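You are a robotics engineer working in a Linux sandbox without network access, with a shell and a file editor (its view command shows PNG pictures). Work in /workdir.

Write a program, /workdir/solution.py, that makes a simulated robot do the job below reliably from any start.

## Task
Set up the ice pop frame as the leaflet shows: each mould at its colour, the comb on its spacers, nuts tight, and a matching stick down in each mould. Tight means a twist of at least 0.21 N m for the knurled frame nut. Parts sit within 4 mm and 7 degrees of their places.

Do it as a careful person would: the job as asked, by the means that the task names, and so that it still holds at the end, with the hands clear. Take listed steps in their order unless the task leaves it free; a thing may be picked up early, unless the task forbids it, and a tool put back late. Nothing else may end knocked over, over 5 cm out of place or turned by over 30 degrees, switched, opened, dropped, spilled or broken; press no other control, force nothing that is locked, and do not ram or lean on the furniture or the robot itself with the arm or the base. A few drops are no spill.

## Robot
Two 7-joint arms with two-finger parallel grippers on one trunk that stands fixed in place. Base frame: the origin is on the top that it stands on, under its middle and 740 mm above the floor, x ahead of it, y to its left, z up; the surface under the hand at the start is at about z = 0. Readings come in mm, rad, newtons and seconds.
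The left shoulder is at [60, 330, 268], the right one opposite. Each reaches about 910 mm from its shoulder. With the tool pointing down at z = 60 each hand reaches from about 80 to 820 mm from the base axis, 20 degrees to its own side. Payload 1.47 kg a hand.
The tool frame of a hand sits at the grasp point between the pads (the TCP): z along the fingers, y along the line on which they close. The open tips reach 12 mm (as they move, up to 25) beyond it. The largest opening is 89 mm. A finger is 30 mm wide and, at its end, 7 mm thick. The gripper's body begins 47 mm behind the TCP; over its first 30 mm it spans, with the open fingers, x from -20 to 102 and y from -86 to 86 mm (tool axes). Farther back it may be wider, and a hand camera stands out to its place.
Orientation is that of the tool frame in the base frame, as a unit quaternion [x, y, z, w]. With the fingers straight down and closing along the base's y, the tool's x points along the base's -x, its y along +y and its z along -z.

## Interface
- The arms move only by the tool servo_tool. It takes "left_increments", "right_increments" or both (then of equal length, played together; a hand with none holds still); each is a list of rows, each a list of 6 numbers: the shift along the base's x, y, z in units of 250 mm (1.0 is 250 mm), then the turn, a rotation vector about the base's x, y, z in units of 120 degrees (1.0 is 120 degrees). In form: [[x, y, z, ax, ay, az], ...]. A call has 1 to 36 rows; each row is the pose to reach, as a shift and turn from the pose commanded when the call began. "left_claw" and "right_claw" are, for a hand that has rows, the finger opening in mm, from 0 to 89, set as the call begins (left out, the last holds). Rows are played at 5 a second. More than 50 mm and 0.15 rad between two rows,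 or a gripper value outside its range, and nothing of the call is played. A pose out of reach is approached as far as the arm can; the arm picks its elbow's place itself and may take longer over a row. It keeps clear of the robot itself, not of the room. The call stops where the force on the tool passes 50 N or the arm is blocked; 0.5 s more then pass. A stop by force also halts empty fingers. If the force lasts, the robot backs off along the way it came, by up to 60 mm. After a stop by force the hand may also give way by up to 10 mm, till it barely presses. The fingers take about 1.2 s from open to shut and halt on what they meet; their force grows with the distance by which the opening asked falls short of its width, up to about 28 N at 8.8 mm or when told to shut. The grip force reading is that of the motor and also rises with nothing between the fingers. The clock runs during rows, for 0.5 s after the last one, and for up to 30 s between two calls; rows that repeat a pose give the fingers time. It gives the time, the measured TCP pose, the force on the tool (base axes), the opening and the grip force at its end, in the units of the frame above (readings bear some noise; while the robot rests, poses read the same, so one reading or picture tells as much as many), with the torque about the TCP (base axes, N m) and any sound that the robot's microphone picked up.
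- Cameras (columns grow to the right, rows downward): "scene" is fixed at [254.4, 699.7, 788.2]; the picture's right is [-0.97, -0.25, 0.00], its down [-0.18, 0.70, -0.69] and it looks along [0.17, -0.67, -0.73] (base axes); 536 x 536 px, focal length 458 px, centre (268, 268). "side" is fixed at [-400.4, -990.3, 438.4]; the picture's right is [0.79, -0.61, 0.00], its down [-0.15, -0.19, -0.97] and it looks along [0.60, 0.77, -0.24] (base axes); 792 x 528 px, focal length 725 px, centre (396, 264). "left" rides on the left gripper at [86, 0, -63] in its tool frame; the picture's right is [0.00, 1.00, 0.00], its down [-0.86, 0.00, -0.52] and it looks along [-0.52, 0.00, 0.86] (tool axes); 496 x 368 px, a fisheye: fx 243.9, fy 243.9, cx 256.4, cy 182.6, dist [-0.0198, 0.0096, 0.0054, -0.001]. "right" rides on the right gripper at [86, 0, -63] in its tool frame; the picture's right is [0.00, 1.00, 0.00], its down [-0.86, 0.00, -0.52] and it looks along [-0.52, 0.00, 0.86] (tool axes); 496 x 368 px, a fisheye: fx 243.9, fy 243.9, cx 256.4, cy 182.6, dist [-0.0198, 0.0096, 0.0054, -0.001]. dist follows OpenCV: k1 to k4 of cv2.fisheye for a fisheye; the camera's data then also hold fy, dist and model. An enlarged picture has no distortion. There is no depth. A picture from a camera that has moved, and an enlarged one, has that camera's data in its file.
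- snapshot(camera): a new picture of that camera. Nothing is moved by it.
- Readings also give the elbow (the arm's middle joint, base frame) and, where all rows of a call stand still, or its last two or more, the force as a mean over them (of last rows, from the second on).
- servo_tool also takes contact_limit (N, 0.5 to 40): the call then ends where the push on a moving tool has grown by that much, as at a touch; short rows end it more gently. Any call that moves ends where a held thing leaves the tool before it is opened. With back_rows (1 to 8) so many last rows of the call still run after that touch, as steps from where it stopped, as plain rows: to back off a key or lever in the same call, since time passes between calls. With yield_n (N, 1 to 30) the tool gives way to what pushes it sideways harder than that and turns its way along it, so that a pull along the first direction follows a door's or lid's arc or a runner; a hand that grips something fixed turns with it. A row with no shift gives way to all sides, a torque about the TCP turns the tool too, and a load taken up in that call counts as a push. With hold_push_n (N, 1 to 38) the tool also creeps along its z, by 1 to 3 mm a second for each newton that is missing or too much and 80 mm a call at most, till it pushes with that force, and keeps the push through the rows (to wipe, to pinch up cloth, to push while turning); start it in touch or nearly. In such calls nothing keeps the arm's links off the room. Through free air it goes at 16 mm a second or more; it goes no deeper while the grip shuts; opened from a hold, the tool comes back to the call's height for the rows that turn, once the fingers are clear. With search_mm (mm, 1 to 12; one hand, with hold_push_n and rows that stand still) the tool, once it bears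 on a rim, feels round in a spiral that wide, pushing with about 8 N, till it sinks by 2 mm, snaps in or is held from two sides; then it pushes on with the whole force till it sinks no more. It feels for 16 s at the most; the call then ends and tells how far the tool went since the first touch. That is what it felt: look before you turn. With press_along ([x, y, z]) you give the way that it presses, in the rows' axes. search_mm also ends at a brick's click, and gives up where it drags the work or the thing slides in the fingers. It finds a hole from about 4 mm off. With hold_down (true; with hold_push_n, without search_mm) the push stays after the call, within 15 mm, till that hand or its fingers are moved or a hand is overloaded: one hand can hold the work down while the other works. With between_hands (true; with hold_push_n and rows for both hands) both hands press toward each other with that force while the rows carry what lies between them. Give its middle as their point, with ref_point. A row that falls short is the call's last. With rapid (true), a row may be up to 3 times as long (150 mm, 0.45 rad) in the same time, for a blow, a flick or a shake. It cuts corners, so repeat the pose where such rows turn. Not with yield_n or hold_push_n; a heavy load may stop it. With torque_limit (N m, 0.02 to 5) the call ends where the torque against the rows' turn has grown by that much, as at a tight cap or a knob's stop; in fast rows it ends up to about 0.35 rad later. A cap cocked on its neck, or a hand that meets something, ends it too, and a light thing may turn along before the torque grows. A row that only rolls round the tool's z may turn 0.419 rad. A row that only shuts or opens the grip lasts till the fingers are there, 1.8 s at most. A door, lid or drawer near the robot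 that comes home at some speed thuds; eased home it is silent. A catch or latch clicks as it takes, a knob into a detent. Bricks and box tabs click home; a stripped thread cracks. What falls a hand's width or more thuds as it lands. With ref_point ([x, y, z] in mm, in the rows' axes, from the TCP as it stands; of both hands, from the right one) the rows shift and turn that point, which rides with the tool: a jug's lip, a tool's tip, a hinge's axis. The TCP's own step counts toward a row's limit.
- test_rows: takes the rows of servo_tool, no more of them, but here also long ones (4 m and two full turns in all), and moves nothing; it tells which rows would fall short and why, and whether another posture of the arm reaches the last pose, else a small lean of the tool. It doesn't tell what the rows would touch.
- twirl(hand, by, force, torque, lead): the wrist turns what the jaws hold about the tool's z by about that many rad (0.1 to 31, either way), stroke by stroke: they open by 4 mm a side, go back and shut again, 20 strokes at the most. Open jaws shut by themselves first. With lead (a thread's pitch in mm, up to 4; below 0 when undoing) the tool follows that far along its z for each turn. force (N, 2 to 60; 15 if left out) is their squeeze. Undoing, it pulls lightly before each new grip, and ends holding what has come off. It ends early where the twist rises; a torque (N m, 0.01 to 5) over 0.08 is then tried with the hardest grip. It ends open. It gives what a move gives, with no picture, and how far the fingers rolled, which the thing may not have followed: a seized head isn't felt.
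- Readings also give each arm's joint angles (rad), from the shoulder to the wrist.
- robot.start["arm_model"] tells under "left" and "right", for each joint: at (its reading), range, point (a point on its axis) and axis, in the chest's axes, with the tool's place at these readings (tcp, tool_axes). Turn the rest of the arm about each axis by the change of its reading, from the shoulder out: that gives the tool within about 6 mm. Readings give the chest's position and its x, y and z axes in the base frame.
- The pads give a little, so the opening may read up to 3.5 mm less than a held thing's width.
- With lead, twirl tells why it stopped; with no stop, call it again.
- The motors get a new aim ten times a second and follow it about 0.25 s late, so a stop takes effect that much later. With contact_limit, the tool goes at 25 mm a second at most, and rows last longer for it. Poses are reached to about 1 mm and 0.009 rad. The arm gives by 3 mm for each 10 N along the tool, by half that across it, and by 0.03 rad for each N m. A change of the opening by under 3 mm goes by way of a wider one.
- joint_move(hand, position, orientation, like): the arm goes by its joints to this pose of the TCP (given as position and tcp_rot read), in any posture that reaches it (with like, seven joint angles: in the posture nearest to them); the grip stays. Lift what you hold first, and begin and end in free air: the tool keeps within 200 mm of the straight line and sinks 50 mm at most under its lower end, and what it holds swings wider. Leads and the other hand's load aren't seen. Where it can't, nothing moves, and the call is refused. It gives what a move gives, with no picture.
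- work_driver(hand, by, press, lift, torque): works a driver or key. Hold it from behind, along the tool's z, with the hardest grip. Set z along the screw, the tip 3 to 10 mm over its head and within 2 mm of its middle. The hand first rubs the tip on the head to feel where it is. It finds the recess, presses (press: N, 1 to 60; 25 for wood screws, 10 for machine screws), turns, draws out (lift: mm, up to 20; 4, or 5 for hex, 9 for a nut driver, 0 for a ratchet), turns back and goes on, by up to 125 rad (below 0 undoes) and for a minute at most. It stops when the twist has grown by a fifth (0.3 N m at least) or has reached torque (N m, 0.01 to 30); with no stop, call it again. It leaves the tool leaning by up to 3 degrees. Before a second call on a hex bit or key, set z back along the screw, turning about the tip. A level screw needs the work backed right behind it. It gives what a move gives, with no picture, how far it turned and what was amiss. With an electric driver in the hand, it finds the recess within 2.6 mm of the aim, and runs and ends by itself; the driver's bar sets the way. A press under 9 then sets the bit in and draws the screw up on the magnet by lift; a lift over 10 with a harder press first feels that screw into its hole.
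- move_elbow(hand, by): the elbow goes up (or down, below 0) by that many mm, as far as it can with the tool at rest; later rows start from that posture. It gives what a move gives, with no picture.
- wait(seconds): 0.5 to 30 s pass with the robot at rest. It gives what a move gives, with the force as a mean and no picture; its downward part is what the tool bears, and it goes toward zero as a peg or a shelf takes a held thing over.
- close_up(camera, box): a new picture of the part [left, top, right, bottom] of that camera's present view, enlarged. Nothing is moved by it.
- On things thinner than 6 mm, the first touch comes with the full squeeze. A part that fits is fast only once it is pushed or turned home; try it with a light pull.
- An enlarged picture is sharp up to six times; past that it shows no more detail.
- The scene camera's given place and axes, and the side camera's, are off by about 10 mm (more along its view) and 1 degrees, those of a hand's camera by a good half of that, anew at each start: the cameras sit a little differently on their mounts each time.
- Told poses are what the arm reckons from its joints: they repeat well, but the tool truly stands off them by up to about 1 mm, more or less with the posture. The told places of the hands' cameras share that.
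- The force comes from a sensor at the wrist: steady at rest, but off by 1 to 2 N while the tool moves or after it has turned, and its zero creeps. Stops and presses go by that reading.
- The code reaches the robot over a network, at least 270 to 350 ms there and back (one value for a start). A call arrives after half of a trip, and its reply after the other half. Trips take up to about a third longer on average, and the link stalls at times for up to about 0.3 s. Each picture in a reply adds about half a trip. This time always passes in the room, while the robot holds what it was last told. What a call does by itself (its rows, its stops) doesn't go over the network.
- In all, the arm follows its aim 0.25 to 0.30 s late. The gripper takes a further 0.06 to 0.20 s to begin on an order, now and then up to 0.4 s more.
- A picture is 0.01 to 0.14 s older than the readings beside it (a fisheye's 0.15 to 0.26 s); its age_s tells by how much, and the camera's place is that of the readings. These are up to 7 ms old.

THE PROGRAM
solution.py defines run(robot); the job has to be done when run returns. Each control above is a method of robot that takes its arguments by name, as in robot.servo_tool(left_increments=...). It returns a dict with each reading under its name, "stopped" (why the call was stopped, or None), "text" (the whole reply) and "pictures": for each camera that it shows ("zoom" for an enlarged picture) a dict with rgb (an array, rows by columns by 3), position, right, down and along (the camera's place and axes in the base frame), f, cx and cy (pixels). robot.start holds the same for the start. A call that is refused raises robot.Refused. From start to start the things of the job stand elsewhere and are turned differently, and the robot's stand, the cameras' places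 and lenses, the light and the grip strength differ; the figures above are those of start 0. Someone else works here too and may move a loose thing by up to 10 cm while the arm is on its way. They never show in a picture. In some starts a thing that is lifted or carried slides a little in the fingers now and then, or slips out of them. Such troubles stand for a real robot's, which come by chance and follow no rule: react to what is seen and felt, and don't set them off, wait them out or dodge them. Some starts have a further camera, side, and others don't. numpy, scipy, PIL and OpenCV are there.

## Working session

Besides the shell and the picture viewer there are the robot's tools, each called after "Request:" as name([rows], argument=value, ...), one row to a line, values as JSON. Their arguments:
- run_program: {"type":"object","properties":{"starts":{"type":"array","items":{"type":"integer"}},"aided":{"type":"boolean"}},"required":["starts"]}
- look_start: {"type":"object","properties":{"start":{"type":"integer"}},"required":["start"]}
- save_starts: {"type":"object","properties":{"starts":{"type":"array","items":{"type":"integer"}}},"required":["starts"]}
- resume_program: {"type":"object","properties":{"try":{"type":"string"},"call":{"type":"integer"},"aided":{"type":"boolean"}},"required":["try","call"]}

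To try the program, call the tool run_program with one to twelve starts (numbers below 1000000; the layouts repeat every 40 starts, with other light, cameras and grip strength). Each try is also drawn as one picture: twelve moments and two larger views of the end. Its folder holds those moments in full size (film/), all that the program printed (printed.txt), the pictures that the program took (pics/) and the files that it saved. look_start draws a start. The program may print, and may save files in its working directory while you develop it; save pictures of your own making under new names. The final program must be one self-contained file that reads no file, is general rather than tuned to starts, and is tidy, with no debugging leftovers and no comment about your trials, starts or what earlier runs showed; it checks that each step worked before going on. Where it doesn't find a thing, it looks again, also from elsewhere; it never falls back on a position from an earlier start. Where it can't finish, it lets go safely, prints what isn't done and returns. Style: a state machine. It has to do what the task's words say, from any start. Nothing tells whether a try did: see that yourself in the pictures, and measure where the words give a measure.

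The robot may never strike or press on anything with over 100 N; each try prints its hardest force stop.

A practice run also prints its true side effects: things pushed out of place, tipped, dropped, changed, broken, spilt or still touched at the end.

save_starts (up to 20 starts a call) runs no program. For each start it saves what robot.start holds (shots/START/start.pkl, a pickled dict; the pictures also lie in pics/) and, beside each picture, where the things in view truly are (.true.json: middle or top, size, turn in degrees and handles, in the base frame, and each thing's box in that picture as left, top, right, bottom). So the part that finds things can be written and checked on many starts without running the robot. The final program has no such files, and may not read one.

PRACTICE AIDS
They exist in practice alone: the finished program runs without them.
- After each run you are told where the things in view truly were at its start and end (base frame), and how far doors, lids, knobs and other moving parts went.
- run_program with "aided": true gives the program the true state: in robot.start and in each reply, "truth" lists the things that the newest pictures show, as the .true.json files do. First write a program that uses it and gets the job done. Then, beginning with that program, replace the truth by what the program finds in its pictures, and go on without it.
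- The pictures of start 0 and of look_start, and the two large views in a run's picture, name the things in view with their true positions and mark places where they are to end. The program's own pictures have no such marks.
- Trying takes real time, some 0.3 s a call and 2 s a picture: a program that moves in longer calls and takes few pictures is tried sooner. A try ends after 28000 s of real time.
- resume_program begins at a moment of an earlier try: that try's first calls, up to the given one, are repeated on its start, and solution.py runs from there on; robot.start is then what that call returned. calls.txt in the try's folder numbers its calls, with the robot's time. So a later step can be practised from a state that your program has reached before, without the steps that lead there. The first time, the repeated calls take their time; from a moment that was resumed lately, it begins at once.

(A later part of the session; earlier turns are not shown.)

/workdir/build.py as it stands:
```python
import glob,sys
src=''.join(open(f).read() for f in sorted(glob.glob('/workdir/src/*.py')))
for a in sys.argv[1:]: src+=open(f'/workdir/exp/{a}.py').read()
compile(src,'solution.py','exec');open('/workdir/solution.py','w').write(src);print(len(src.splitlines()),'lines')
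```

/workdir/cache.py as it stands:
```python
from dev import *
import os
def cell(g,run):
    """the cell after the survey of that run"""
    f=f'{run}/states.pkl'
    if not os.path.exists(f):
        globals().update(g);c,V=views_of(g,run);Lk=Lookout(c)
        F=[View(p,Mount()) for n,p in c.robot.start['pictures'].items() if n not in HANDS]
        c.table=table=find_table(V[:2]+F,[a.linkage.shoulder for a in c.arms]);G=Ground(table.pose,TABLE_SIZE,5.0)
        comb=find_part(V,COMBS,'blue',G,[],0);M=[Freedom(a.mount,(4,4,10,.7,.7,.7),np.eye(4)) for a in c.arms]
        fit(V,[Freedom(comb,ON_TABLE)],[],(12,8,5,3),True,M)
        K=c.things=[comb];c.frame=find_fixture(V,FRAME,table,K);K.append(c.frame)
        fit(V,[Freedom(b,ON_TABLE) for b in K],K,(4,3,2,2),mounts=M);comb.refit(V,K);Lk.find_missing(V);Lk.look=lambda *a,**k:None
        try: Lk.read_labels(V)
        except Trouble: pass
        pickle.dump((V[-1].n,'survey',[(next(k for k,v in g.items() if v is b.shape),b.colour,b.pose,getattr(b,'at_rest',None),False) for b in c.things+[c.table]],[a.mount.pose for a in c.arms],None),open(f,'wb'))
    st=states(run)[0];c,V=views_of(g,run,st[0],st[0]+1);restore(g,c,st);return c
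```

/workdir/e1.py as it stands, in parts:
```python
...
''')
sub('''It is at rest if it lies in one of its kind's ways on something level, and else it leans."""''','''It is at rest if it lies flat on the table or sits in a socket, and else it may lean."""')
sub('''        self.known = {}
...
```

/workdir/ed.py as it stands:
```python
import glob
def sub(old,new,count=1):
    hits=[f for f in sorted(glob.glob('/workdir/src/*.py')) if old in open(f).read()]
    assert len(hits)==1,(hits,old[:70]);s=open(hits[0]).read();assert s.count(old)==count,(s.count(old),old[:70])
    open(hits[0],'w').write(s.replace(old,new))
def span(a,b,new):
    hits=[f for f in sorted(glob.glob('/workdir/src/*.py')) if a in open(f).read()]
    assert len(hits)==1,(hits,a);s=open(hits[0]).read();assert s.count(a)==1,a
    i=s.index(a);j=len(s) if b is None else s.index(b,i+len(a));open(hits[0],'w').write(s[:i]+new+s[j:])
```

```bash
cd /workdir && cat src/e_arm.py src/f_motion.py src/g_cell.py
```

```text
# ---------------------------------------------------------------- the arms' kinematics

class Linkage:
    """One arm's joints: where they put the tool and the links, and which angles reach a pose."""

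    def __init__(self, model, chest):
        self.told = np.array(model["at"])
        self.low, self.high = np.array(model["range"]).T
        self.points = apply(chest, model["point"])
        self.axes = unit(np.array(model["axis"]) @ chest[:3, :3].T)
        self.tool = shift(apply(chest, model["tcp"]))
        self.tool[:3, :3] = Rotation.from_matrix(chest[:3, :3] @ np.array(model["tool_axes"]).T).as_matrix()
        self.cross = np.array([np.cross(np.eye(3), axis) for axis in self.axes])
        self.shoulder = self.points[0]
        self.sense = np.sign(self.axes[0, 2])

    def forward(self, joints):
        """The tool's pose, and a point on and the direction of each joint's axis."""
        change = (joints - self.told)[:, None, None]
        steps = np.tile(np.eye(4), (7, 1, 1))
        steps[:, :3, :3] += np.sin(change) * self.cross + (1 - np.cos(change)) * self.cross @ self.cross
        steps[:, :3, 3] = self.points - np.einsum("kij,kj->ki", steps[:, :3, :3], self.points)
        links = np.array(list(itertools.accumulate(steps, np.matmul)))
        points = np.einsum("kij,kj->ki", links[:, :3, :3], self.points) + links[:, :3, 3]
        return links[-1] @ self.tool, points, np.einsum("kij,kj->ki", links[:, :3, :3], self.axes)

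    def follow(self, joints, pose, swivel=1.0):
        """The angles that reach this pose by the least change, or None. Without swivel the elbow keeps its side."""
        share = np.array([1, 1, swivel, 1, 1, 1, 1])
        for _ in range(25):
            tool, points, axes = self.forward(joints)
            error = np.r_[(pose[:3, 3] - tool[:3, 3]) / 300, cv2.Rodrigues(pose[:3, :3] @ tool[:3, :3].T)[0][:, 0]]
            if np.abs(error).max() < 1e-3:
                inside = np.all((joints > self.low + 0.04) & (joints < self.high - 0.04))
                return joints if inside and norm(points[4] - points[1]) < 643 else None
            rates = np.r_[np.cross(axes, tool[:3, 3] - points).T / 300, axes.T] * share
            step = share * (rates.T @ np.linalg.solve(rates @ rates.T + 5e-4 * np.eye(6), error))
            joints = joints + step * min(1, 0.5 / np.abs(step).max())
        return None

    def posture(self, pose):
        """The angles for this pose with the elbow straight up, or None."""
        out = apply(pose, [0, 0, -247]) - self.shoulder
        if not 140 < norm(out) < 725:
            return None
        far = norm(out[:2])
        shoulder, elbow = np.interp(far, [190, 400, 720], [-1.1, 0, 1.1]), np.interp(far, [190, 400, 720], [3, 2.4, 0.8])
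        joints = np.array([self.sense * heading(out), shoulder, 0, elbow, 0, np.pi - shoulder - elbow, 0])
        rest = self.forward(joints)[0][:3, :3].T @ pose[:3, :3]
        joints[6] = self.sense * np.arctan2(rest[1, 0] - rest[0, 1], rest[0, 0] + rest[1, 1])
        joints = self.follow(joints, pose, swivel=0.0)
        return joints if joints is not None and np.all(np.abs(joints[4:]) < [2.2, 2.45, 2.85]) else None

    def balls(self, joints):
        """Balls that cover the moving links, from the upper arm to the wrist."""
        _, p, a = self.forward(joints)
        _, side, up, elbow, out, wrist, _ = a * self.sense
        return np.array([[*centre, radius] for centre, radius in [
            (p[1] + 70 * side, 55), (p[1] + 70 * up + 70 * side, 52), (p[1] + 135 * up + 45 * side, 58),
            (p[1] + 190 * up, 52), (p[2] - 50 * up - 45 * elbow, 58), (p[3], 52), (p[3] - 72 * elbow, 55),
            (p[4] - 290 * out - 60 * elbow, 55), (p[4] - 235 * out - 25 * elbow, 55), (p[4] - 180 * out, 48),
            (p[4] - 125 * out - 35 * wrist, 48), (p[4] - 65 * out - 65 * wrist, 42), (p[4] - 60 * wrist, 45),
            (p[4], 48)]])

    def column(self):
        return np.array([[*self.shoulder[:2], z, max(50, 66 - z / 9)] for z in range(0, 280, 30)])


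# ---------------------------------------------------------------- moving

CAMERA = shift([86, 0, -63]) @ turn(Y * -31.1 * DEG) @ turn(Z * np.pi / 2)
STAND_BALLS = np.array([[-10, 0, 25, 58], [-10, 0, 70, 52], [-85, 0, 85, 40]]
                       + [[-22 - 0.135 * z, 0, z, 27] for z in range(120, 1000, 30)])
JOINT_LEVERS = np.array([450, 500, 300, 400, 200, 270, 100])
OPEN = 89.0


class Trouble(Exception):
    """A step did not go as planned."""


class NoWay(Trouble):
    """An arm can't get to a pose."""


@functools.cache
def pointing_down(yaw, pitch=0.0):
    """The tool's axes with its x, the camera's side, toward yaw. Pitch lifts that side."""
    return turn(Z * yaw) @ turn(X * np.pi) @ turn(Y * pitch)


def blend(start, goal, share):
    return shift(share * (goal - start)[:3, 3]) @ about(start[:3, 3], share * turn_between(start, goal)) @ start


def between(start, goal, step=45.0):
    """Poses along the straight way from start to goal, at most a row apart."""
    count = int(max(norm((goal - start)[:3, 3]) / step, norm(turn_between(start, goal)) / 0.13)) + 1
    return [blend(start, goal, k / count) for k in range(1, count + 1)]


def ball_gaps(balls, others):
    return (distance.cdist(balls[:, :3], others[:, :3]) - others[:, 3]).min(1, initial=np.inf) - balls[:, 3]


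class Space:
    """The boxes of some bodies, and some balls, that are to be kept clear of."""

    def __init__(self, bodies, balls=NO_BALLS):
        boxes = [(inverse(body.pose @ pose), half, corner) for body in bodies for pose, half, corner in body.shape.boxes]
        boxes.append((shift(Z * 500), np.array([5000, 5000, 500]), 0))
        self.backs, self.halves, self.corners = map(np.array, zip(*boxes))
        self.balls = balls

    def box_gaps(self, points, which):
        backs, corners = self.backs[which], self.corners[which][:, None]
        out = np.abs(points @ backs[:, :3, :3].transpose(0, 2, 1) + backs[:, None, :3, 3]) - self.halves[which][:, None]
        x, y, z = out[..., 0] + corners, out[..., 1] + corners, out[..., 2]
        side = np.hypot(np.maximum(x, 0), np.maximum(y, 0)) + np.minimum(np.maximum(x, y), 0) - corners
        return np.hypot(np.maximum(side, 0), np.maximum(z, 0)) + np.minimum(np.maximum(side, z), 0)

    def gap(self, balls, enough=30.0, floor=True):
        """How far these balls are from the nearest thing, up to what is enough."""
        middle = balls[:, :3].mean(0, keepdims=True)
        spread = np.max(norm(balls[:, :3] - middle) + balls[:, 3])
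        near = self.box_gaps(middle, slice(None))[:, 0] < spread + enough
        near[-1] &= floor
        to_boxes = (self.box_gaps(balls[:, :3], near) - balls[:, 3]).min(initial=enough)
        return min(to_boxes, ball_gaps(balls, self.balls).min())


class Arm:
    """One arm with its hand and camera."""

    def __init__(self, cell, hand):
        self.cell, self.hand = cell, hand
        chest = shift(cell.readings["chest position"])
        chest[:3, :3] = np.transpose(cell.readings["chest axes"])
        self.linkage = Linkage(cell.readings["arm_model"][hand], chest)
        self.lens = cell.readings["pictures"][hand]
        self.mount = Mount()
        self.load = self.load_in_tool = None
        self.aim = self.pose

    def reading(self, name):
        return np.array(self.cell.readings[f"{self.hand}_{name}"], float)

    @property
    def pose(self):
        pose = shift(self.reading("position"))
        pose[:3, :3] = Rotation.from_quat(self.reading("tcp_rot")).as_matrix()
        return pose

    @property
    def joints(self):
        return self.reading("joint angles")

    @property
    def opening(self):
        return float(np.clip(self.reading("gripper_width"), 0, OPEN))

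    @property
    def other(self):
        return next(arm for arm in self.cell.arms if arm is not self)

    @property
    def is_gripping(self):
        return self.opening > 1.5 and self.reading("gripper_force") > 8

    def carried_balls(self):
        """Balls for the hand and its load, in the tool frame."""
        load = [move_balls(self.load_in_tool, shape_balls(self.load.shape))] if self.load else []
        return np.vstack([hand_balls(self.opening)] + load)

    def balls(self, joints):
        return np.vstack([self.linkage.balls(joints), move_balls(self.linkage.forward(joints)[0], self.carried_balls())])

    def gap(self, space, joints, carried):
        """How far the arm, with these balls at its tool, is from the room and from its own upper links."""
        links, carried = self.linkage.balls(joints), move_balls(self.linkage.forward(joints)[0], carried)
        folded = min(ball_gaps(carried, links[:9]).min() - 15, 200 * (2.62 - joints[5]))
        return min(space.gap(carried), space.gap(links[3:], 40) - 10, folded)

    def swing(self, pose):
        """The bearing of the wrist from the shoulder, and the heading of the camera's side, for a pose."""
        bearing = heading(pose[:3, 3] - 250 * pose[:3, 2] - self.linkage.shoulder)
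        return np.array([bearing, bearing + wrap(heading(pose[:3, 1]) + np.pi / 2 - bearing)])

    def effort(self, goal, start=None):
        """About how many seconds a move to this pose takes; more where the arm would reach backward."""
        start = self.pose if start is None else start
        swing = self.swing(goal)
        seconds = max(*np.abs(swing - self.swing(start)) * [2.2, 1.5], norm(goal[:3, 3] - start[:3, 3]) / 200)
        return seconds + 6 * max(0, abs(swing[0]) - 1.4)

    def picture(self, point=None, width=None, slope=1.0):
        """A view that is so many mm wide about a point, or else a wide one whose borders lie at that slope."""
        size, f = np.array(self.lens["rgb"].shape[1::-1]), self.lens["f"]
        centre = np.array([self.lens["cx"], 0.0])
        if point is not None:
            local = apply(inverse(self.pose @ CAMERA @ self.mount.pose), point)
            centre += [0, self.lens["cy"]] + f * np.arctan2(norm(local[:2]), local[2]) * unit(local[:2])
            slope = min(slope, width / 2 / norm(local))
        half = min(f * np.arctan(np.sqrt(2) * slope) / np.sqrt(2), size[1] / 2)
        centre = np.clip(centre, half, size - half)
        reply = self.cell.call("close_up", camera=self.hand, box=[int(v) for v in (*(centre - half), *(centre + half))])
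        hand = [Body(shape, self.pose @ pose) for shape in (FINGER, KNUCKLE) for pose in finger_poses(self.opening)]
        balls = np.vstack([self.linkage.balls(self.joints), self.other.balls(self.other.joints), STAND_BALLS[9:]])
        trunk = [Body(STAND, np.eye(4))] + [Body(COLUMN, flat(*arm.linkage.shoulder[:2], 0)) for arm in self.cell.arms]
        return View(reply["pictures"]["zoom"], self.mount, hand + [Body(PALM, self.pose)] + trunk, balls)

    def picture_of(self, part):
        return self.picture(part.bulk, 600 if part.kind is COMBS else 170, slope=1.4)

    def rows(self, poses):
        start = self.aim
        rows = [[*(pose[:3, 3] - start[:3, 3]) / 250, *turn_between(start, pose) / (120 * DEG)] for pose in poses]
        return {f"{self.hand}_increments": np.array(rows).tolist()}

    def one_call(self, poses):
        """As many of these poses as one call can take."""
        start = self.pose
        return list(itertools.takewhile(lambda pose: norm(turn_between(start, pose)) < 3.0, poses[:34]))

    def play(self, poses, claw=None, **options):
        """Takes the tool through these poses. Returns why it was stopped, or None."""
        if claw is not None:
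            options[f"{self.hand}_claw"] = float(claw)
        stopped = self.cell.call("servo_tool", **self.rows(poses), **options)["stopped"]
        off = norm(self.pose[:3, 3] - poses[-1][:3, 3]) > 2.5 or norm(turn_between(self.pose, poses[-1])) > 0.02
        self.aim = blend(poses[-1], self.pose, 1.0 if stopped or off else 0.2)
        return stopped

    def grip_to(self, opening):
        self.play([self.aim], opening)

    def confirm(self, poses):
        verdict = self.cell.call("test_rows", **self.rows(poses))["text"]
        if "fall short" in verdict:
            raise NoWay(verdict)

    def move(self, poses, claw=None):
        """Plays poses through free air, and makes sure that the last one was reached."""
        stopped = self.play(poses, claw)
        if stopped or norm(self.pose[:3, 3] - poses[-1][:3, 3]) > 8 or norm(turn_between(self.pose, poses[-1])) > 0.06:
            raise Trouble(stopped or f"the {self.hand} hand fell short")

    def lift_clear(self):
        """Lifts the load straight up, till it is clear of what was round it."""
        space, balls = self.cell.space(self.load), self.load.balls()
        height = next((height for height in range(10, 130, 5) if space.gap(balls + [0, 0, height, 0]) > 12), 130)
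        self.move(between(self.aim, shift(Z * height) @ self.aim, 20))

    def back_out(self):
        """Lets go, and draws the hand back from whatever is near it."""
        if self.is_gripping or self.opening < 1.5:
            self.grip_to(min(self.opening + 8, OPEN))
        if self.pose[2, 3] < 220:
            self.play(between(self.aim, self.aim @ shift(-Z * 50)), contact_limit=10)

    def raised(self, joints, z):
        """The angles with the tool at height z, drawn in or let out as far as the arm's reach needs."""
        pose = self.linkage.forward(joints)[0]
        out = unit((pose[:3, 3] - self.linkage.shoulder) * [1, 1, 0])
        for stretch in (0, -50, 50, -130):
            angles = self.linkage.follow(joints, shift(Z * (z - pose[2, 3]) + out * stretch) @ pose, swivel=0.0)
            if angles is not None:
                return angles
        return joints

    def stations(self, knots):
        """Joint angles along straight lines between these knots, half a row apart, with a rest at each knot."""
        path = []
        for start, end in zip(knots, knots[1:]):
            poses = [self.linkage.forward(joints)[0] for joints in np.linspace(start, end, 9)]
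            rows = np.cumsum([0] + [max(norm(b[:3, 3] - a[:3, 3]) / 42, norm(turn_between(a, b)) / 0.128, 1e-6)
                                    for a, b in zip(poses, poses[1:])])
            if rows[-1] > 0.03:
                shares = np.interp(np.linspace(0, rows[-1], 2 * int(rows[-1]) + 3), rows, np.linspace(0, 1, 9))
                path += [start + share * (end - start) for share in shares[1:]] + [end, end]
        return path[:-2] or [knots[-1]] * 2

    def route(self, end, space):
        """The best way to these joint angles, straight or up, over and down, or None."""
        start, carried = self.joints, self.carried_balls()
        least = min(4, *[self.gap(space, joints, carried) for joints in (start, end)]) - 0.7
        top = max(self.linkage.forward(joints)[0][2, 3] for joints in (start, end))
        best, best_cost = None, np.inf
        for rise in (None, 0, 35, 80, 140, 220):
            knots = [start, end] if rise is None else [start, *[self.raised(q, top + rise) for q in (start, end)], end]
            path = self.stations(knots)
            cost = len(path)
            for joints in path:
                gap = self.gap(space, joints, carried) if cost < best_cost else -np.inf
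                cost += np.square(max(0, 26 - gap) / 7) if gap > least else np.inf
            if cost < best_cost:
                best, best_cost = path, cost
        return best

    def detour(self, end, space):
        """A way to these joint angles round whatever is in between, grown at random from both ends, or None."""
        ends, carried, dice = np.array([self.joints, end]), self.carried_balls(), np.random.default_rng(0)
        least = np.array([self.gap(space, joints, carried) - 1 for joints in ends])

        def is_free(joints):
            out = (self.linkage.forward(joints)[1][4] - self.linkage.shoulder) @ turn(Z * self.linkage.sense * joints[0])[:3, 0]
            needed = min(14, *(least + 25 * np.abs(joints - ends).max(1)))
            return out > 75 and self.gap(space, joints, carried) > needed

        def is_open(a, b):
            return all(map(is_free, np.linspace(b, a, 2 + int(np.abs((a - b) * JOINT_LEVERS).sum() / 25))[:-1]))

        trees = [[[joints]] for joints in ends]
        for _ in range(500):
            target = dice.uniform([ends[:, 0].min() - 0.6, -1.1, 0, 0.8, 0, -0.5, -2.8],
                                  [ends[:, 0].max() + 0.6, 0.8, 0, 2.8, 0, 0.5, 2.8])
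            target[5] += np.pi - target[1] - target[3]
            reached = []
            for tree in sorted(trees, key=len):
                chain = min(tree, key=lambda chain: norm((chain[-1] - target) * JOINT_LEVERS))
                if not reached:
                    target = chain[-1] + (target - chain[-1]) * min(1, 120 / norm((target - chain[-1]) * JOINT_LEVERS))
                if not is_open(chain[-1], target):
                    break
                tree.append(chain + [target])
                reached.append(tree)
            if len(reached) == 2:
                rest, knots = trees[0][-1][1:] + trees[1][-1][-2::-1], [ends[0]]
                while rest:
                    skip = next((k for k in range(len(rest) - 1, 0, -1) if is_open(knots[-1], rest[k])), 0)
                    knots, rest = knots + [rest[skip]], rest[skip + 1:]
                return self.stations(knots)
        return None

    def drive(self, path, goal, claw=None, onward=()):
        """Follows a route. Where the elbow would stray too far from it, the arm first takes the planned posture."""
        rows = [(joints, self.linkage.forward(joints)[0]) for joints in path[1:-1:2]] + [(path[-1], goal)]
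        space = self.cell.space(self.load, balls=self.other.balls(self.other.joints))
        while rows:
            usable = max(1, self.rows_in_posture(space, rows))
            poses = self.one_call([pose for _, pose in rows[:usable]])
            if len(poses) > 3:
                self.confirm(poses)
            self.move(poses, claw)
            planned, rows = rows[len(poses) - 1][0], rows[len(poses):]
            ahead = rows[:6] or [(self.linkage.follow(planned, pose, swivel=0.0), pose) for pose in onward]
            if self.rows_in_posture(space, ahead) < len(ahead):
                self.cell.call("joint_move", hand=self.hand, position=poses[-1][:3, 3].tolist(), like=planned.tolist(),
                               orientation=Rotation.from_matrix(poses[-1][:3, :3]).as_quat().tolist())
                self.aim = self.pose
        if onward:
            self.confirm(onward)

    def rows_in_posture(self, space, rows):
        """How many of these rows the arm can take with its links close enough to the planned ones."""
        joints = self.joints
        for count, (planned, pose) in enumerate(rows):
            joints = self.linkage.follow(joints, pose)
            if joints is None or planned is None:
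                return count
            links = self.linkage.balls(joints)[3:]
            off = norm(links - self.linkage.balls(planned)[3:]).max()
            if off > 230 or (off > 30 and space.gap(links) < 22):
                return count
        return len(rows)

    def travel(self, goal, claw=None, onward=()):
        """Goes to a pose in free air, from which the onward poses can be reached. The other arm makes way."""
        end, space = self.linkage.posture(goal), self.cell.space(self.load)
        path = None if end is None else self.route(end, space) or self.detour(end, space)
        if not path:
            raise NoWay(f"no free way for the {self.hand} arm")
        postures = path[::-2] + [self.linkage.follow(end, pose) for pose in onward]
        self.other.make_way(np.vstack([self.balls(joints) for joints in postures if joints is not None]))
        self.drive(path, goal, claw, onward)

    def gap_to(self, joints, swept):
        """How far the arm is from the balls that the other one sweeps. Its shoulder, which can't leave, needs less room."""
        gaps = ball_gaps(self.balls(joints), swept)
        return min(gaps[3:].min(), np.inf if gaps[:3].min() > 22 else gaps[:3].min())

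    def make_way(self, swept):
        """Parks the arm clear of these balls, and well away from the work, unless it is clear already."""
        if self.gap_to(self.joints, swept) > 45:
            return
        space = self.cell.space(self.load, balls=self.other.balls(self.other.joints))
        roll = np.clip(self.joints[6], -2.5, 2.5)
        postures = [np.array([bearing, shoulder, 0, elbow, 0, np.pi - shoulder - elbow, roll])
                    for bearing in np.arange(-160, 161, 20) * DEG
                    for shoulder, elbow in ((-0.5, 2.35), (0.0, 1.9), (0.3, 1.2), (-0.7, 1.9))]
        work = swept[:, :3].mean(0)
        postures.sort(key=lambda joints: np.abs(joints - self.joints).max()
                      - min(norm(self.linkage.forward(joints)[0][:3, 3] - work), 750) / 280)
        parkings = [(joints, self.gap_to(joints, swept)) for joints in postures
                    if self.gap(space, joints, self.carried_balls()) > 15]
        parkings = [joints for joints, gap in sorted(parkings, key=lambda pair: pair[1] < 100) if gap > 45]
        for way, count in ((self.route, 12), (self.detour, 2)):
            for joints in parkings[:count]:
                if path := way(joints, space):
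                    self.drive(path, self.linkage.forward(joints)[0])
                    return
        raise NoWay(f"the {self.hand} arm can't make way")


# ---------------------------------------------------------------- the robot and what it knows of the room

class Cell:
    """The robot, and the things that it has found."""

    def __init__(self, robot):
        self.robot = robot
        self.readings = dict(robot.start)
        self.arms = [Arm(self, hand) for hand in HANDS]
        self.trunk = np.vstack([STAND_BALLS] + [arm.linkage.column() for arm in self.arms])
        self.table = self.frame = None
        self.things, self.seats = [], []

    def call(self, name, **arguments):
        try:
            reply = getattr(self.robot, name)(**arguments)
        except self.robot.Refused as refusal:
            raise Trouble(f"{name} was refused: {refusal}") from None
        self.readings.update(reply)
        for arm in self.arms:
            if arm.load:
                arm.load.pose = arm.pose @ arm.load_in_tool
        return reply

    def space(self, *left_out, balls=NO_BALLS):
        bodies = [body for body in self.things + [self.table] if body and body not in left_out]
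        return Space(bodies, np.vstack([self.trunk, balls]) + [0, 0, 0, 12])

    def parts(self, kind=None, colour=None):
        return [thing for thing in self.things
                if isinstance(thing, Part) and kind in (None, thing.kind) and colour in (None, thing.colour)]

    @property
    def riders(self):
        """The parts that sit in the frame."""
        return [part for part in self.parts() if part.seat]

    def table_points(self):
        steps = [np.linspace(-side / 2 + 50, side / 2 - 50, int(side / 70)) for side in TABLE_SIZE]
        points = apply(self.table.pose, [[x, y, 15] for x, y in itertools.product(*steps)])
        return points[distance.cdist(points, [arm.linkage.shoulder for arm in self.arms]).min(1) < 850]

    def go_to_see(self, points, far, earlier=(), arms=None, pitches=(28,)):
        """Takes a camera to where it adds most to the earlier views of these points. Returns its arm."""
        points, options = np.array(points, float), []
        sights = [(unit(view.eye - points), view.holds(view.project(points)), view.shows(points, self.things), view)
                  for view in earlier]
        aims = points[::max(1, len(points) // 25)]
        for arm, aim, yaw, pitch in itertools.product(arms or self.arms, aims, np.arange(0, 360, 30) * DEG, pitches):
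            camera = pointing_down(yaw, pitch * DEG) @ CAMERA
            camera[:3, 3] = aim - far * camera[:3, 2]
            local = apply(inverse(camera), points)
            worth = 1.0 * np.all(np.abs(local[:, :2] / local[:, 2:] + [0, 0.3]) < [0.9, 0.55], axis=1)
            for ray, in_field, shown, view in sights:
                alike = np.exp(12 * (np.sum(unit(camera[:3, 3] - points) * ray, axis=1) - 1))
                worth *= (1 - 0.45 * shown) * (1 - 0.7 * alike * in_field)
                if view.mount is arm.mount:
                    worth *= 1 - 0.2 * max(0, view.told[:3, 0] @ camera[:3, 0]) ** 2
            tool = camera @ inverse(CAMERA)
            effort = arm.effort(tool)
            crowded = ball_gaps(move_balls(tool, PALM_BALLS), arm.other.linkage.balls(arm.other.joints)).min() < 120
            options.append((worth.sum() / (7 + effort + 3 * crowded), arm, tool))
        space = self.space(*[arm.load for arm in self.arms])
        for _, arm, tool in sorted(options, key=lambda option: -option[0]):
            joints = arm.linkage.posture(tool)
            if joints is not None and arm.gap(space, joints, arm.carried_balls()) > 25:
                with contextlib.suppress(NoWay):
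                    arm.travel(tool)
                    return arm
        raise NoWay("no camera can get a view of it")
```

```bash
cd /workdir && cat src/h_lookout.py src/i_grasp.py
```

```text
# ---------------------------------------------------------------- looking

SEEN = 0.55


class Lookout:
    """Keeps the cell's knowledge of the things up to date."""

    def __init__(self, cell):
        self.cell = cell

    def look(self, points, far, views, arms=None, pitches=(28,), width=None):
        """Adds the most telling new view of these points to the views."""
        arm = self.cell.go_to_see(points, far, views, arms, pitches)
        views.append(arm.picture(np.mean(points, axis=0), width) if width else arm.picture())
        views[-1].robot_bodies += [Body(arm.load.shape, arm.load.pose) for arm in self.cell.arms if arm.load]

    def first_looks(self):
        """Lifts each hand where it is and tips its camera down, to find the table and with it the wall."""
        cell, views = self.cell, []
        balls = np.vstack([arm.balls(arm.linkage.told) for arm in cell.arms] + [cell.trunk[:3]])
        for arm in sorted(cell.arms, key=lambda arm: -arm.pose[2, 3]):
            goal = arm.pose @ about(Z * -200, Y * (25 * DEG - np.arcsin(arm.pose[2, 0])))
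            goal[2, 3] = 400
            arm.move(between(arm.pose, goal))
            views.append(arm.picture(slope=1.4))
        fixed = [View(picture, Mount(), (), balls) for name, picture in cell.robot.start["pictures"].items()
                 if name not in HANDS]
        cell.table = find_table(views + fixed, [arm.linkage.shoulder for arm in cell.arms])
        return views

    def survey(self):
        """Finds how the cameras sit on the hands, and every thing on the table. Returns the labels' colours."""
        cell, views = self.cell, self.first_looks()
        mounts = [Freedom(arm.mount, (4, 4, 10, 0.7, 0.7, 0.7), np.eye(4)) for arm in cell.arms]
        for count in (7, 2, 2, 2):
            for _ in range(count):
                self.look(cell.table_points(), 470, views)
            comb = find_part(views, COMBS, "blue", Ground(cell.table.pose, TABLE_SIZE, 5.0), [], 0)
            if comb:
                fit(views, [Freedom(comb, ON_TABLE)], [], (12, 8, 5, 3), True, mounts)
                cell.frame = find_fixture(views, FRAME, cell.table, [comb])
            if cell.frame:
                break
        else:
            raise Trouble("the frame or the comb wasn't found")
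        cell.things = [cell.frame, comb]
        fit(views, [Freedom(thing, ON_TABLE) for thing in cell.things], cell.things, (4, 3, 2, 2), mounts=mounts)
        comb.refit(views, cell.things)
        self.find_missing(views)
        near = self.near_views()
        fit(views + near, [Freedom(thing, ON_TABLE) for thing in (cell.frame, comb)], cell.things, (6, 4), mounts=mounts)
        labels = self.read_labels(views + near)
        self.calibrate(views, near, mounts)
        self.search(views + near)
        return labels

    def near_views(self):
        """Views of the frame from near by, with each camera and from several sides."""
        near, points = [], apply(self.cell.frame.pose, [[x, 0, PLATE_TOP] for x in SLOTS])
        for arm in self.cell.arms:
            own = []
            with contextlib.suppress(NoWay):
                for pitches in ((0,), (25, -15), (0,)):
                    self.look(points, 230, own, [arm], pitches)
            near += own
        return near

    def calibrate(self, views, near, mounts):
        """Fits both camera mounts closely, to near views of the frame and of their own fingers."""
        cell = self.cell
        fingers = [Freedom(Body(FINGER, body.pose, only_in=view), (0.2, 0.2, 0.2, 0, 0, 0))
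                   for view in near for body in view.robot_bodies if body.shape is FINGER]
        free = [Freedom(body, ON_TABLE) for body in [cell.frame] + cell.parts(COMBS)]
        fit(views + near, free + fingers, cell.things, (4, 3, 2, 2), mounts=mounts)
        if support(near, cell.frame, cell.things)[0] < SEEN:
            raise Trouble("the frame isn't where it was")
        for thing in cell.things:
            freedom = thing.freedom() if isinstance(thing, Part) else Freedom(thing, ON_TABLE)
            fit(views + near, [freedom], cell.things, (3, 2))

    def read_labels(self, views):
        """Turns the known frame so that its labels are on its -y side, and returns their colours."""
        frame = self.cell.frame
        patch = np.array([[x, -47, z] for x in np.linspace(-17, 17, 6) for z in (58, 62, 72, 76)])
        for _ in range(6):
            readings = []
            for pose in (frame.pose, frame.pose @ turn(Z * np.pi)):
                votes = np.zeros((len(SLOTS), len(COLOURS)))
                for view, (k, x) in itertools.product(views, enumerate(SLOTS)):
                    points = apply(pose, patch + X * x)
                    if unit(view.eye - points[0]) @ pose[:3, 1] < -0.2:
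                        shown = view.shows(points, [thing for thing in self.cell.things if thing is not frame])
                        columns, rows = np.int32(np.rint(view.project(points[shown]))).T
                        votes[k] += np.bincount(view.colours[rows, columns], minlength=len(COLOURS))
                readings.append((votes[:, [COLOURS.index(colour) for colour in FLAVOURS]], pose))
            votes, frame.pose = max(readings, key=lambda reading: reading[0].sum())
            labels = [FLAVOURS[k] for k in votes.argmax(1)]
            if sorted(labels) == sorted(2 * FLAVOURS) and np.all(votes.max(1) > 8 + 0.6 * votes.sum(1)):
                return labels
            sides = [[x, y, 66] for x in SLOTS for y in (-49, 49)]
            self.look(apply(frame.pose, sides), 300, views, pitches=(-15,))
        raise Trouble("the frame's labels can't be read")

    def missing(self):
        shapes = [thing.shape for thing in self.cell.things]
        return ([shape for shape in FIXTURES if shape not in shapes],
                [(kind, colour) for kind, colour, count in PARTS for _ in range(count - len(self.cell.parts(kind, colour)))])

    def find_missing(self, views):
        """Adds to the known things whichever of the missing ones these views show."""
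        cell = self.cell
        fixtures, parts = self.missing()
        for shape in fixtures:
            cell.things += filter(None, [find_fixture(views, shape, cell.table, cell.things)])
        ground = Ground(cell.table.pose, TABLE_SIZE, 5.0)
        for kind, colour in parts:
            part = self.find_seated(views, kind, colour) or find_part(views, kind, colour, ground, cell.things)
            cell.things += filter(None, [part])

    def find_seated(self, views, kind, colour):
        """A part of this kind and colour that sits in a seat where none was known, or None."""
        things = self.cell.things
        for seat in self.cell.seats:
            part = Part(kind, colour, seat.pose)
            if seat.holds(part) and not any(map(seat.holds, self.cell.parts())):
                if part.refit(views, things) > 0.7 and colour_share(views, part, things) > 0.7 and seat.holds(part):
                    return part
        return None

    def search(self, views):
        """Looks over the table from more and more places, as long as a part is missing."""
        for far in (400, 330, 330, 330, 280):
            self.find_missing(views)
            if not self.missing()[1]:
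                return
            for _ in range(3):
                self.look(self.cell.table_points(), far, views)
        self.find_missing(views)

    def rescan(self, point):
        """Looks anew around a point, forgets what is no longer where it was, and finds it again."""
        cell, views = self.cell, []
        for _ in range(3):
            self.look(circle(200, 20, point[:2], 6).tolist() + [[*point[:2], 20]], 370, views)
        self.follow_frame(views)
        cell.things = [thing for thing in cell.things if thing is cell.frame or not self.doubts(views, thing)]
        self.search(views)

    def study(self, part):
        """Finds from near by how a part lies, or that it isn't there."""
        cell, views = self.cell, []
        size = 130 + 2 * part.shape.radius
        for pitches in ((28, 0), (0,), (0, -15)):
            self.look([part.bulk], 150 + size / 2, views, pitches=pitches, width=size)
        self.fit_frame(views)
        cell.things.remove(part)
        found = find_part(views, part.kind, part.colour, Ground(flat(*part.bulk[:2], 0), (size, size), 3.0), cell.things)
        if found:
            found.studied = True
            cell.things.append(found)

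    def doubts(self, views, thing, within=2.5):
        """Whether these views should show a good deal of a thing, and don't."""
        others = self.cell.things
        share, tried = support(views, thing, others, within)
        if tried < 0.12 * len(thing.shape.points):
            return False
        return share < 0.5 or (thing.colour not in (None, "white") and colour_share(views, thing, others) < 0.35)

    def check_around(self, view, point):
        """Makes sure that the things near a point are where they were."""
        things = self.cell.things
        for thing in things:
            if norm(thing.middle - point) < thing.shape.radius + 70 and self.doubts([view], thing, within=4):
                raise Trouble(f"something has changed around {np.round(thing.middle)}")

    def fit_frame(self, views, span=8.0):
        """Fits the frame, with what sits in it. Returns whether these views bear it out."""
        cell, frame = self.cell, self.cell.frame
        group = [frame] + cell.riders
        before, start = [thing.pose for thing in group], frame.pose
        for reach in (0, span):
            frame.pose = shift(-Z * start[2, 3]) @ start
            if reach:
                slide(views, frame, cell.things, reach)
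            for rider in group[1:]:
                rider.pose = frame.pose @ inverse(start) @ rider.pose
            fit(views, [Freedom(frame, (4, 4, 0.3, 0, 0, 2), riders=group[1:])], cell.things, (6, 3, 2))
            shares, counts = np.array([support(views, thing, cell.things, within=0.8) for thing in group]).T
            if shares @ counts >= SEEN * counts.sum():
                return True
            for thing, pose in zip(group, before):
                thing.pose = pose
        return False

    def follow_frame(self, views):
        """Finds the frame again if it has been moved, and takes what sits in it along."""
        cell, frame = self.cell, self.cell.frame
        for _ in range(4):
            if self.fit_frame(views):
                return
            for _ in range(2):
                self.look(apply(frame.pose, oblong(450, 200, 40)), 420, views)
            found = find_fixture(views, FRAME, cell.table, [], least_share=0.3)
            if found:
                half_turn = turn(Z * np.pi * (found.pose[:3, 0] @ frame.pose[:3, 0] < 0))
                change = found.pose @ half_turn @ inverse(frame.pose)
                for thing in [frame] + cell.riders:
                    thing.pose = change @ thing.pose
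        raise Trouble("the frame wasn't found again")

    def fit_load(self, arm, views, roll=0.3):
        """Finds how the load sits between the fingers, where it may have slid along the pads and turned on them.

        Its distance from the camera shows least, so that is left as it was unless the picture speaks against it.
        """
        part, others, start = arm.load, self.cell.things, arm.load.pose
        pads = arm.pose @ shift(Z * (tip_reach(arm.opening) - 7))
        sight = pads @ turn(Y * -46 * DEG)
        guesses = [(0, 0, 0.1, 0.12), (0, 0, 2, 0.04)] + [(angle, 16, 2, 0) for angle in (0, 7, -7, 15, -15, 25, -25)]
        results = []
        for angle, span, freedom, bonus in guesses:
            part.pose = about(pads[:3, 3], pads[:3, 1] * angle * DEG) @ start
            if span:
                slide(views, part, others, span, (pads[:3, 0], pads[:3, 2]))
            fit(views, [Freedom(part, (3, 0.5, freedom, roll, 0.3 + 2 * freedom, 0.3), sight)], others, (10, 6, 3, 2, 2))
            results.append((support(views, part, others, within=0.3)[0] + bonus, part.pose))
            if len(results) > 1 and max(share for share, _ in results) > 0.85:
                break
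        share, pose = max(results, key=lambda pair: pair[0])
        part.pose = pose if share > 0.5 else start
        arm.load_in_tool = inverse(arm.pose) @ part.pose
        return share > 0.5


# ---------------------------------------------------------------- planning grips

STROKE = 120 * DEG


class Grip:
    """One way to hold a part: the tool's pose in the part's frame, as the fingers close and once they hold it.

    The hand may pitch about the line between its pads, stand aside of that line, or come in with a slight roll.
    """

    def __init__(self, kind, place, width, pitch, depth, play, aside, roll):
        self.width, self.opening = width, min(width + 2 * play, OPEN)
        self.pitch, self.roll = pitch, roll
        self.is_coaxial = pitch == aside == roll == 0 and place[2, 2] > 0.9
        on_line = place @ pointing_down(0, pitch * DEG)
        reach = [aside, 0, depth - tip_reach(width)]
        self.in_part = self.at_pick = on_line @ shift(reach)
        if roll:
            low_tip = [0, np.sign(roll) * (self.opening / 2 + 3.7), tip_reach(width)]
            self.at_pick = self.in_part @ about(low_tip, X * roll * DEG)
        self.standoff = 28 + min(45, depth - ((kind.shape.corners - place[:3, 3]) @ on_line[:3, 2]).min())
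        self.cost = (4 * kind.depths.index(depth) + 2 * (width != kind.widths[0]) + 5 * (self.opening < width + 10)
                     + 6 * (kind is COMBS and pitch != 0) + 8 * (aside != 0) + 0.7 * abs(roll))

    def backed_off(self, pose):
        return pose @ shift(-Z * self.standoff)


class Hook(Grip):
    """The lower corners of two leaning finger tips, set in neighbouring funnels of the comb to draw it to one side."""

    def __init__(self, x, side, lean, camera_up):
        self.width = self.opening = SLOTS[1] - SLOTS[0] - 7.3
        self.pitch, self.roll, self.standoff = camera_up * lean, 0, 35
        self.cost = abs(x) / 8 + abs(lean - 22) / 2
        rise = max(1.5, (4.7 - 11 * np.sin(lean * DEG)) / np.cos(lean * DEG))
        self.in_part = self.at_pick = (shift([x, 2.5 * side, COMB_TOP + rise])
                                       @ pointing_down(-side * camera_up * np.pi / 2, self.pitch * DEG)
                                       @ shift([10.5 * camera_up, 0, 4.5 - tip_reach(self.opening)]))


@functools.cache
def grips_of(kind):
    places = [(flat(0, 0, yaw * DEG, kind.grip_height), width) for yaw, width in kind.widths.items()]
    length = kind.shape.high[2]
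    if length < OPEN:
        places += [(shift(Z * length / 2) @ turn(X * side * np.pi / 2), length) for side in (-1, 1)]
    variants = [(7, 0, 0), (3.5, 0, 0)]
    if kind is MOULDS:
        variants += [(3.5, 0, side * roll) for side in (-1, 1) for roll in (5, 10)]
    else:
        variants += [(3.5, side * 9, 0) for side in (-1, 1)]
    return [Grip(kind, *place, pitch, depth, *variant) for place, pitch, depth, variant
            in itertools.product(places, range(-180, 180, 10), kind.depths, variants)]


class Transfer:
    """A plan to take a part by a grip and set it down at a goal, which is its seat or a place on the way."""

    def __init__(self, arm, part, grip, goal, cost):
        self.arm, self.part, self.grip, self.goal, self.cost = arm, part, grip, goal, cost
        self.seat = None

    @property
    def pick(self):
        return self.part.pose @ self.grip.at_pick

    @property
    def place(self):
        return self.goal @ inverse(self.arm.load_in_tool)

    @property
    def short(self):
        return self.part.pose[2, 3] - self.goal[2, 3]

    @property
    def depth(self):
        return self.seat.mouth - self.seat.height if self.seat else 0.0


def cheapest(plans):
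    return min((plan for plan in plans if plan and plan.cost < np.inf), key=lambda plan: plan.cost, default=None)


def lean_cost(down):
    """A cost for a tool whose z has this downward part."""
    lean = np.arccos(np.clip(down, -1, 1))
    return np.where(lean < 75 * DEG, 5 * lean + 5 * lean ** 2, np.inf)


class GripPlanner:
    """Weighs the ways of taking one part and setting it down. Poses at which an arm has failed are shunned."""

    def __init__(self, cell, part, shunned, *left_out):
        self.cell, self.part, self.shunned = cell, part, shunned
        self.space = cell.space(part, *left_out)
        self.known = {}

    def tightness(self, arm, grip, pose):
        """A cost for how little room the arm has at this pose and on its way out; endless where it has none."""
        key = arm.hand, grip.opening, np.int32(np.rint(100 * pose)).tobytes()
            self.known[key] = self.weigh(arm, grip, pose)

    def weigh(self, arm, grip, pose):
        balls = hand_balls(grip.opening)
        stages = [(0, balls), (0, hand_balls(grip.width)), (12, balls), (25, balls)]
        if any(self.space.gap(move_balls(pose @ shift(-Z * back), hand), 5) < 1 for back, hand in stages):
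            return np.inf
        gap = np.inf
        for place in (shift(Z * 8) @ pose, grip.backed_off(pose)):
            joints = arm.linkage.posture(place)
            gap = -np.inf if joints is None else min(gap, arm.gap(self.space, joints, balls))
            if gap < 1:
                return np.inf
        hand = move_balls(pose, balls)
        to_trunk = ball_gaps(hand, self.cell.trunk).min()
        to_other = ball_gaps(hand, arm.other.linkage.column()[-1:]).min()
        failures = sum(12 if norm(turn_between(pose, at)) < 0.3 else 5
                       for other, at in self.shunned if arm is other and norm((pose - at)[:3, 3]) < 25)
        return np.square(max(0, 9 - gap) / 2) + max(0, 30 - to_trunk) / 2 + max(0, 110 - to_other) / 12 + failures

    def best_goal(self, arm, grip, pick, goals, limit=np.inf):
        """The cheapest of these goals (each a cost and a pose) for a part that is held by this grip."""
        lean = lean_cost(-goals[0][1][2, :3] @ grip.in_part[:3, 2])
        options = [(cost + lean + 0.4 * arm.effort(goal @ grip.in_part, pick), goal)
                   for cost, goal in goals if cost + lean < limit]
        best = limit, None
        for cost, goal in sorted(options, key=lambda option: option[0]):
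            if cost >= best[0]:
                break
            best = min(best, (cost + self.tightness(arm, grip, goal @ grip.in_part), goal), key=lambda option: option[0])
        return best

    def plan(self, goals):
        """The cheapest transfer to one of these goals, or None."""
        if not goals:
            return None
        grips = grips_of(self.part.kind)
        now = lean_cost(-np.array([grip.at_pick[:3, 2] for grip in grips]) @ self.part.pose[2, :3])
        now += [grip.cost for grip in grips]
        later = lean_cost(-np.array([grip.in_part[:3, 2] for grip in grips]) @ goals[0][1][2, :3])
        best, limit = None, np.inf
        for k, arm in itertools.product(np.argsort(now + later), self.cell.arms):
            if now[k] + later[k] >= limit - 1:
                break
            pick = self.part.pose @ grips[k].at_pick
            cost = now[k] + 0.4 * arm.effort(pick)
            if cost + later[k] < limit:
                cost += self.tightness(arm, grips[k], pick)
            if cost + later[k] < limit:
                rest, goal = self.best_goal(arm, grips[k], pick, goals, limit - cost)
                if goal is not None:
                    limit = cost + rest
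                    best = Transfer(arm, self.part, grips[k], goal, limit)
        return best

    def handiest(self, point):
        """The arm that reaches a point best: the nearer one, unless it is hemmed in."""
        return min(self.cell.arms, key=lambda arm: norm(arm.linkage.shoulder - point)
                   - 3 * min(self.space.box_gaps(arm.linkage.shoulder[None], slice(None)).min(), 265))

    def free_places(self, arms, toward, rest):
        """Goals on open parts of the table that these arms reach, on the way toward a point."""
        cell, part = self.cell, self.part
        steps = [np.arange(90 - side / 2, side / 2 - 90, 20.0) for side in TABLE_SIZE]
        points = apply(cell.table.pose, [[x, y, 3] for x, y in itertools.product(*steps)])
        room = np.minimum(self.space.box_gaps(points, slice(-1)).min(0),
                          ball_gaps(np.pad(points, ((0, 0), (0, 1))), self.space.balls) - 40)
        costs = np.square(np.maximum(0, 85 - room) / 14) + (norm(points - part.middle) + norm(points - toward)) / 130
        for arm in arms:
            costs += np.square(np.maximum(0, np.abs(norm((points - arm.linkage.shoulder)[:, :2]) - 430) - 170) / 25)
        costs[room < 38] = np.inf
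        lowest = apply(rest, part.shape.corners)[:, 2].min()
        lying = shift(-apply(rest, part.shape.middle) * [1, 1, 0] - Z * lowest) @ rest
        goals = []
        while costs.min() < np.inf and len(goals) < 140:
            point = points[costs.argmin()]
            poses = [flat(*point[:2], yaw * DEG) @ lying for yaw in range(0, 360, 30)]
            goals += [(costs.min(), pose) for pose in poses
                      if self.space.gap(move_balls(pose, shape_balls(part.shape)), floor=False) > 12]
            costs[norm(points - point) < 90] = np.inf
        return [(cost - goals[0][0], goal) for cost, goal in goals]

    def plan_into(self, seat):
        plan = self.plan_twirl() if self.part.seat is seat else self.plan([(0, pose) for pose in seat.poses()])
        if plan:
            plan.seat = seat
        return plan

    def plan_twirl(self):
        """A grip along a nut's axis with room for the wrist's strokes, or None."""
        part, plans = self.part, []
        for arm, grip in itertools.product(self.cell.arms, grips_of(part.kind)):
            pose = part.pose @ grip.in_part
            joints = arm.linkage.posture(pose @ turn(Z * STROKE / 2)) if grip.is_coaxial and not grip.cost else None
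            if joints is not None and abs(joints[6]) < 1.5:
                room = [self.tightness(arm, grip, pose @ turn(Z * angle)) for angle in np.linspace(0, STROKE, 5)]
                plans.append(Transfer(arm, part, grip, part.pose, max(room) + joints[6] ** 2 + 0.4 * arm.effort(pose)))
        return cheapest(plans)

    def place_aside(self, arm, grip):
        """An open place on the table for a part that is already held."""
        for rest in self.part.kind.rests:
            goals = self.free_places([arm], self.part.middle, rest)
            if goals and (goal := self.best_goal(arm, grip, arm.pose, goals)[1]) is not None:
                return goal
        raise NoWay(f"there is no place to set the {self.part} down")

    def plan_aside(self, toward):
        """A transfer to an open place on the table, in the best of the part's rests that can be reached."""
        arms = {self.handiest(self.part.middle), self.handiest(toward)}
        plans = (self.plan(self.free_places(arms, toward, rest)) for rest in self.part.kind.rests)
        return next(filter(None, plans), None) or (self.plan_drag() if self.part.kind is COMBS else None)

    def plan_drag(self):
        """A transfer that draws the comb along the table, to where a hand has room to grip it."""
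        part, options, plans = self.part, [], []
        grips = [grip for grip in grips_of(COMBS) if grip.is_coaxial]
        least = min(0, self.space.gap(part.balls(), floor=False))
        for far, side, along in itertools.product(range(12, 80, 6), (-1, 1), range(-60, 61, 15)):
            half_way, goal = [part.pose @ shift([share * along, share * side * far, 0]) for share in (0.5, 1)]
            room = max(self.space.gap(move_balls(goal @ grip.at_pick, hand_balls(grip.opening)), floor=False)
                       for grip in grips)
            gap = min(self.space.gap(move_balls(pose, shape_balls(COMB)), floor=False) for pose in (half_way, goal))
            if room > 3 and gap > least:
                options.append(((far + abs(along)) / 10 + max(0, 12 - room) + max(0, 12 - gap), side, goal))
        options.sort(key=lambda option: option[0])
        for (cost, side, goal), x, arm in itertools.product(options[:6], (0, -48, 48), self.cell.arms):
            for hook in (Hook(x, side, lean, camera_up) for lean in (22, 16, 12, 32) for camera_up in (1, -1)):
                tightness = sum(self.tightness(arm, hook, pose @ hook.in_part) for pose in (part.pose, goal))
                plans.append(Transfer(arm, part, hook, goal, cost + tightness + hook.cost))
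        return cheapest(plans)
```

```bash
cd /workdir && python3 - <<'E'
s=open('e1.py').read()
s=s.replace('and else it may lean."""\')','and else it may lean."""\'\'\')')
open('e1.py','w').write(s)
E
python3 e1.py && python3 build.py logtail trace && cat d22.py d21.py && (time python3 d22.py runs/021_start3 runs/012_start16 | grep -v twirl)
```

```text
2232 lines
from cache import *
import time,sys
g=load();globals().update(g)
for run in sys.argv[1:]:
    c=cell(g,run);print(run);seats=c.seats=seats_for(c,'orange pink green orange green pink'.split())
    for k in range(30):
        todo=[s for s in seats if not s.done]
        if not todo: break
        todo=[s for s in todo if (s.kind,s.colour)==(todo[0].kind,todo[0].colour)]
        parts=[p for p in c.parts(todo[0].kind,todo[0].colour) if not p.seat or p.seat in todo];t=time.time()
        try: tr=next_transfer(c,parts,todo,[])
        except Trouble as e: print('   FAIL',e);break
        p=tr.part
        if not tr.seat or tr.cost>10 or time.time()-t>4 or p.seat: print('   ',p,np.int32(p.middle),'twirl' if p.seat else 'direct' if tr.seat else 'staged','%s w%d/%d p%d r%d cost %.1f lean %.0f -> %s t%.0f'%(tr.arm.hand,tr.grip.width,tr.grip.opening,tr.grip.pitch,tr.grip.roll,tr.cost,180-tilt_of(p.pose@tr.grip.in_part)/DEG,np.int32(tr.goal[:3,3]),tilt_of(tr.goal)/DEG),'%.1fs'%(time.time()-t))
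        if p.seat: p.seat.tight=True
        p.pose=tr.goal;p.at_rest=True
        if tr.seat: tr.seat.take(p)
from cache import *
import time
g=load();globals().update(g)
c,V,p=at(g,'runs/021_start0',113,True,112);a=c.arms[0];a.load=p;a.load_in_tool=inverse(a.pose)@p.pose;t=time.time()
print(Lookout(c).fit_load(a,V[::-1],3.6),show(p.pose),support(V,p,c.things,.3),time.time()-t)
run='runs/021_start15';n=[s[0] for s in states(run) if s[1]=='recover'][0]
c,V,p=at(g,run,n,False,n+1);part=min(c.parts(SPACERS),key=lambda p:p.middle[1]);print(show(part.pose));t=time.time()
print([str(b) for b in GripPlanner(c,part,[]).blockers()],time.time()-t)
runs/021_start3
    orange mould [580 461  13] staged left w56/63 p-70 r-5 cost 31.5 lean 15 -> [283 468   0] t0 0.1s
    pink mould [636 599  13] staged left w56/70 p110 r0 cost 8.3 lean 25 -> [623 426   9] t85 0.6s
    pink mould [623 468  13] direct left w56/63 p-20 r10 cost 32.8 lean 65 -> [354 241   9] t0 0.4s
runs/012_start16
    green mould [365 430  25] staged left w32/46 p40 r0 cost 18.5 lean 45 -> [463 137   0] t0 0.4s
    blue comb [ 254 -106    6] staged left w40/40 p22 r0 cost 3.0 lean 22 -> [ 224 -108    0] t0 1.4s
real	0m26.143s
user	0m25.461s
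sys	0m0.080s
```

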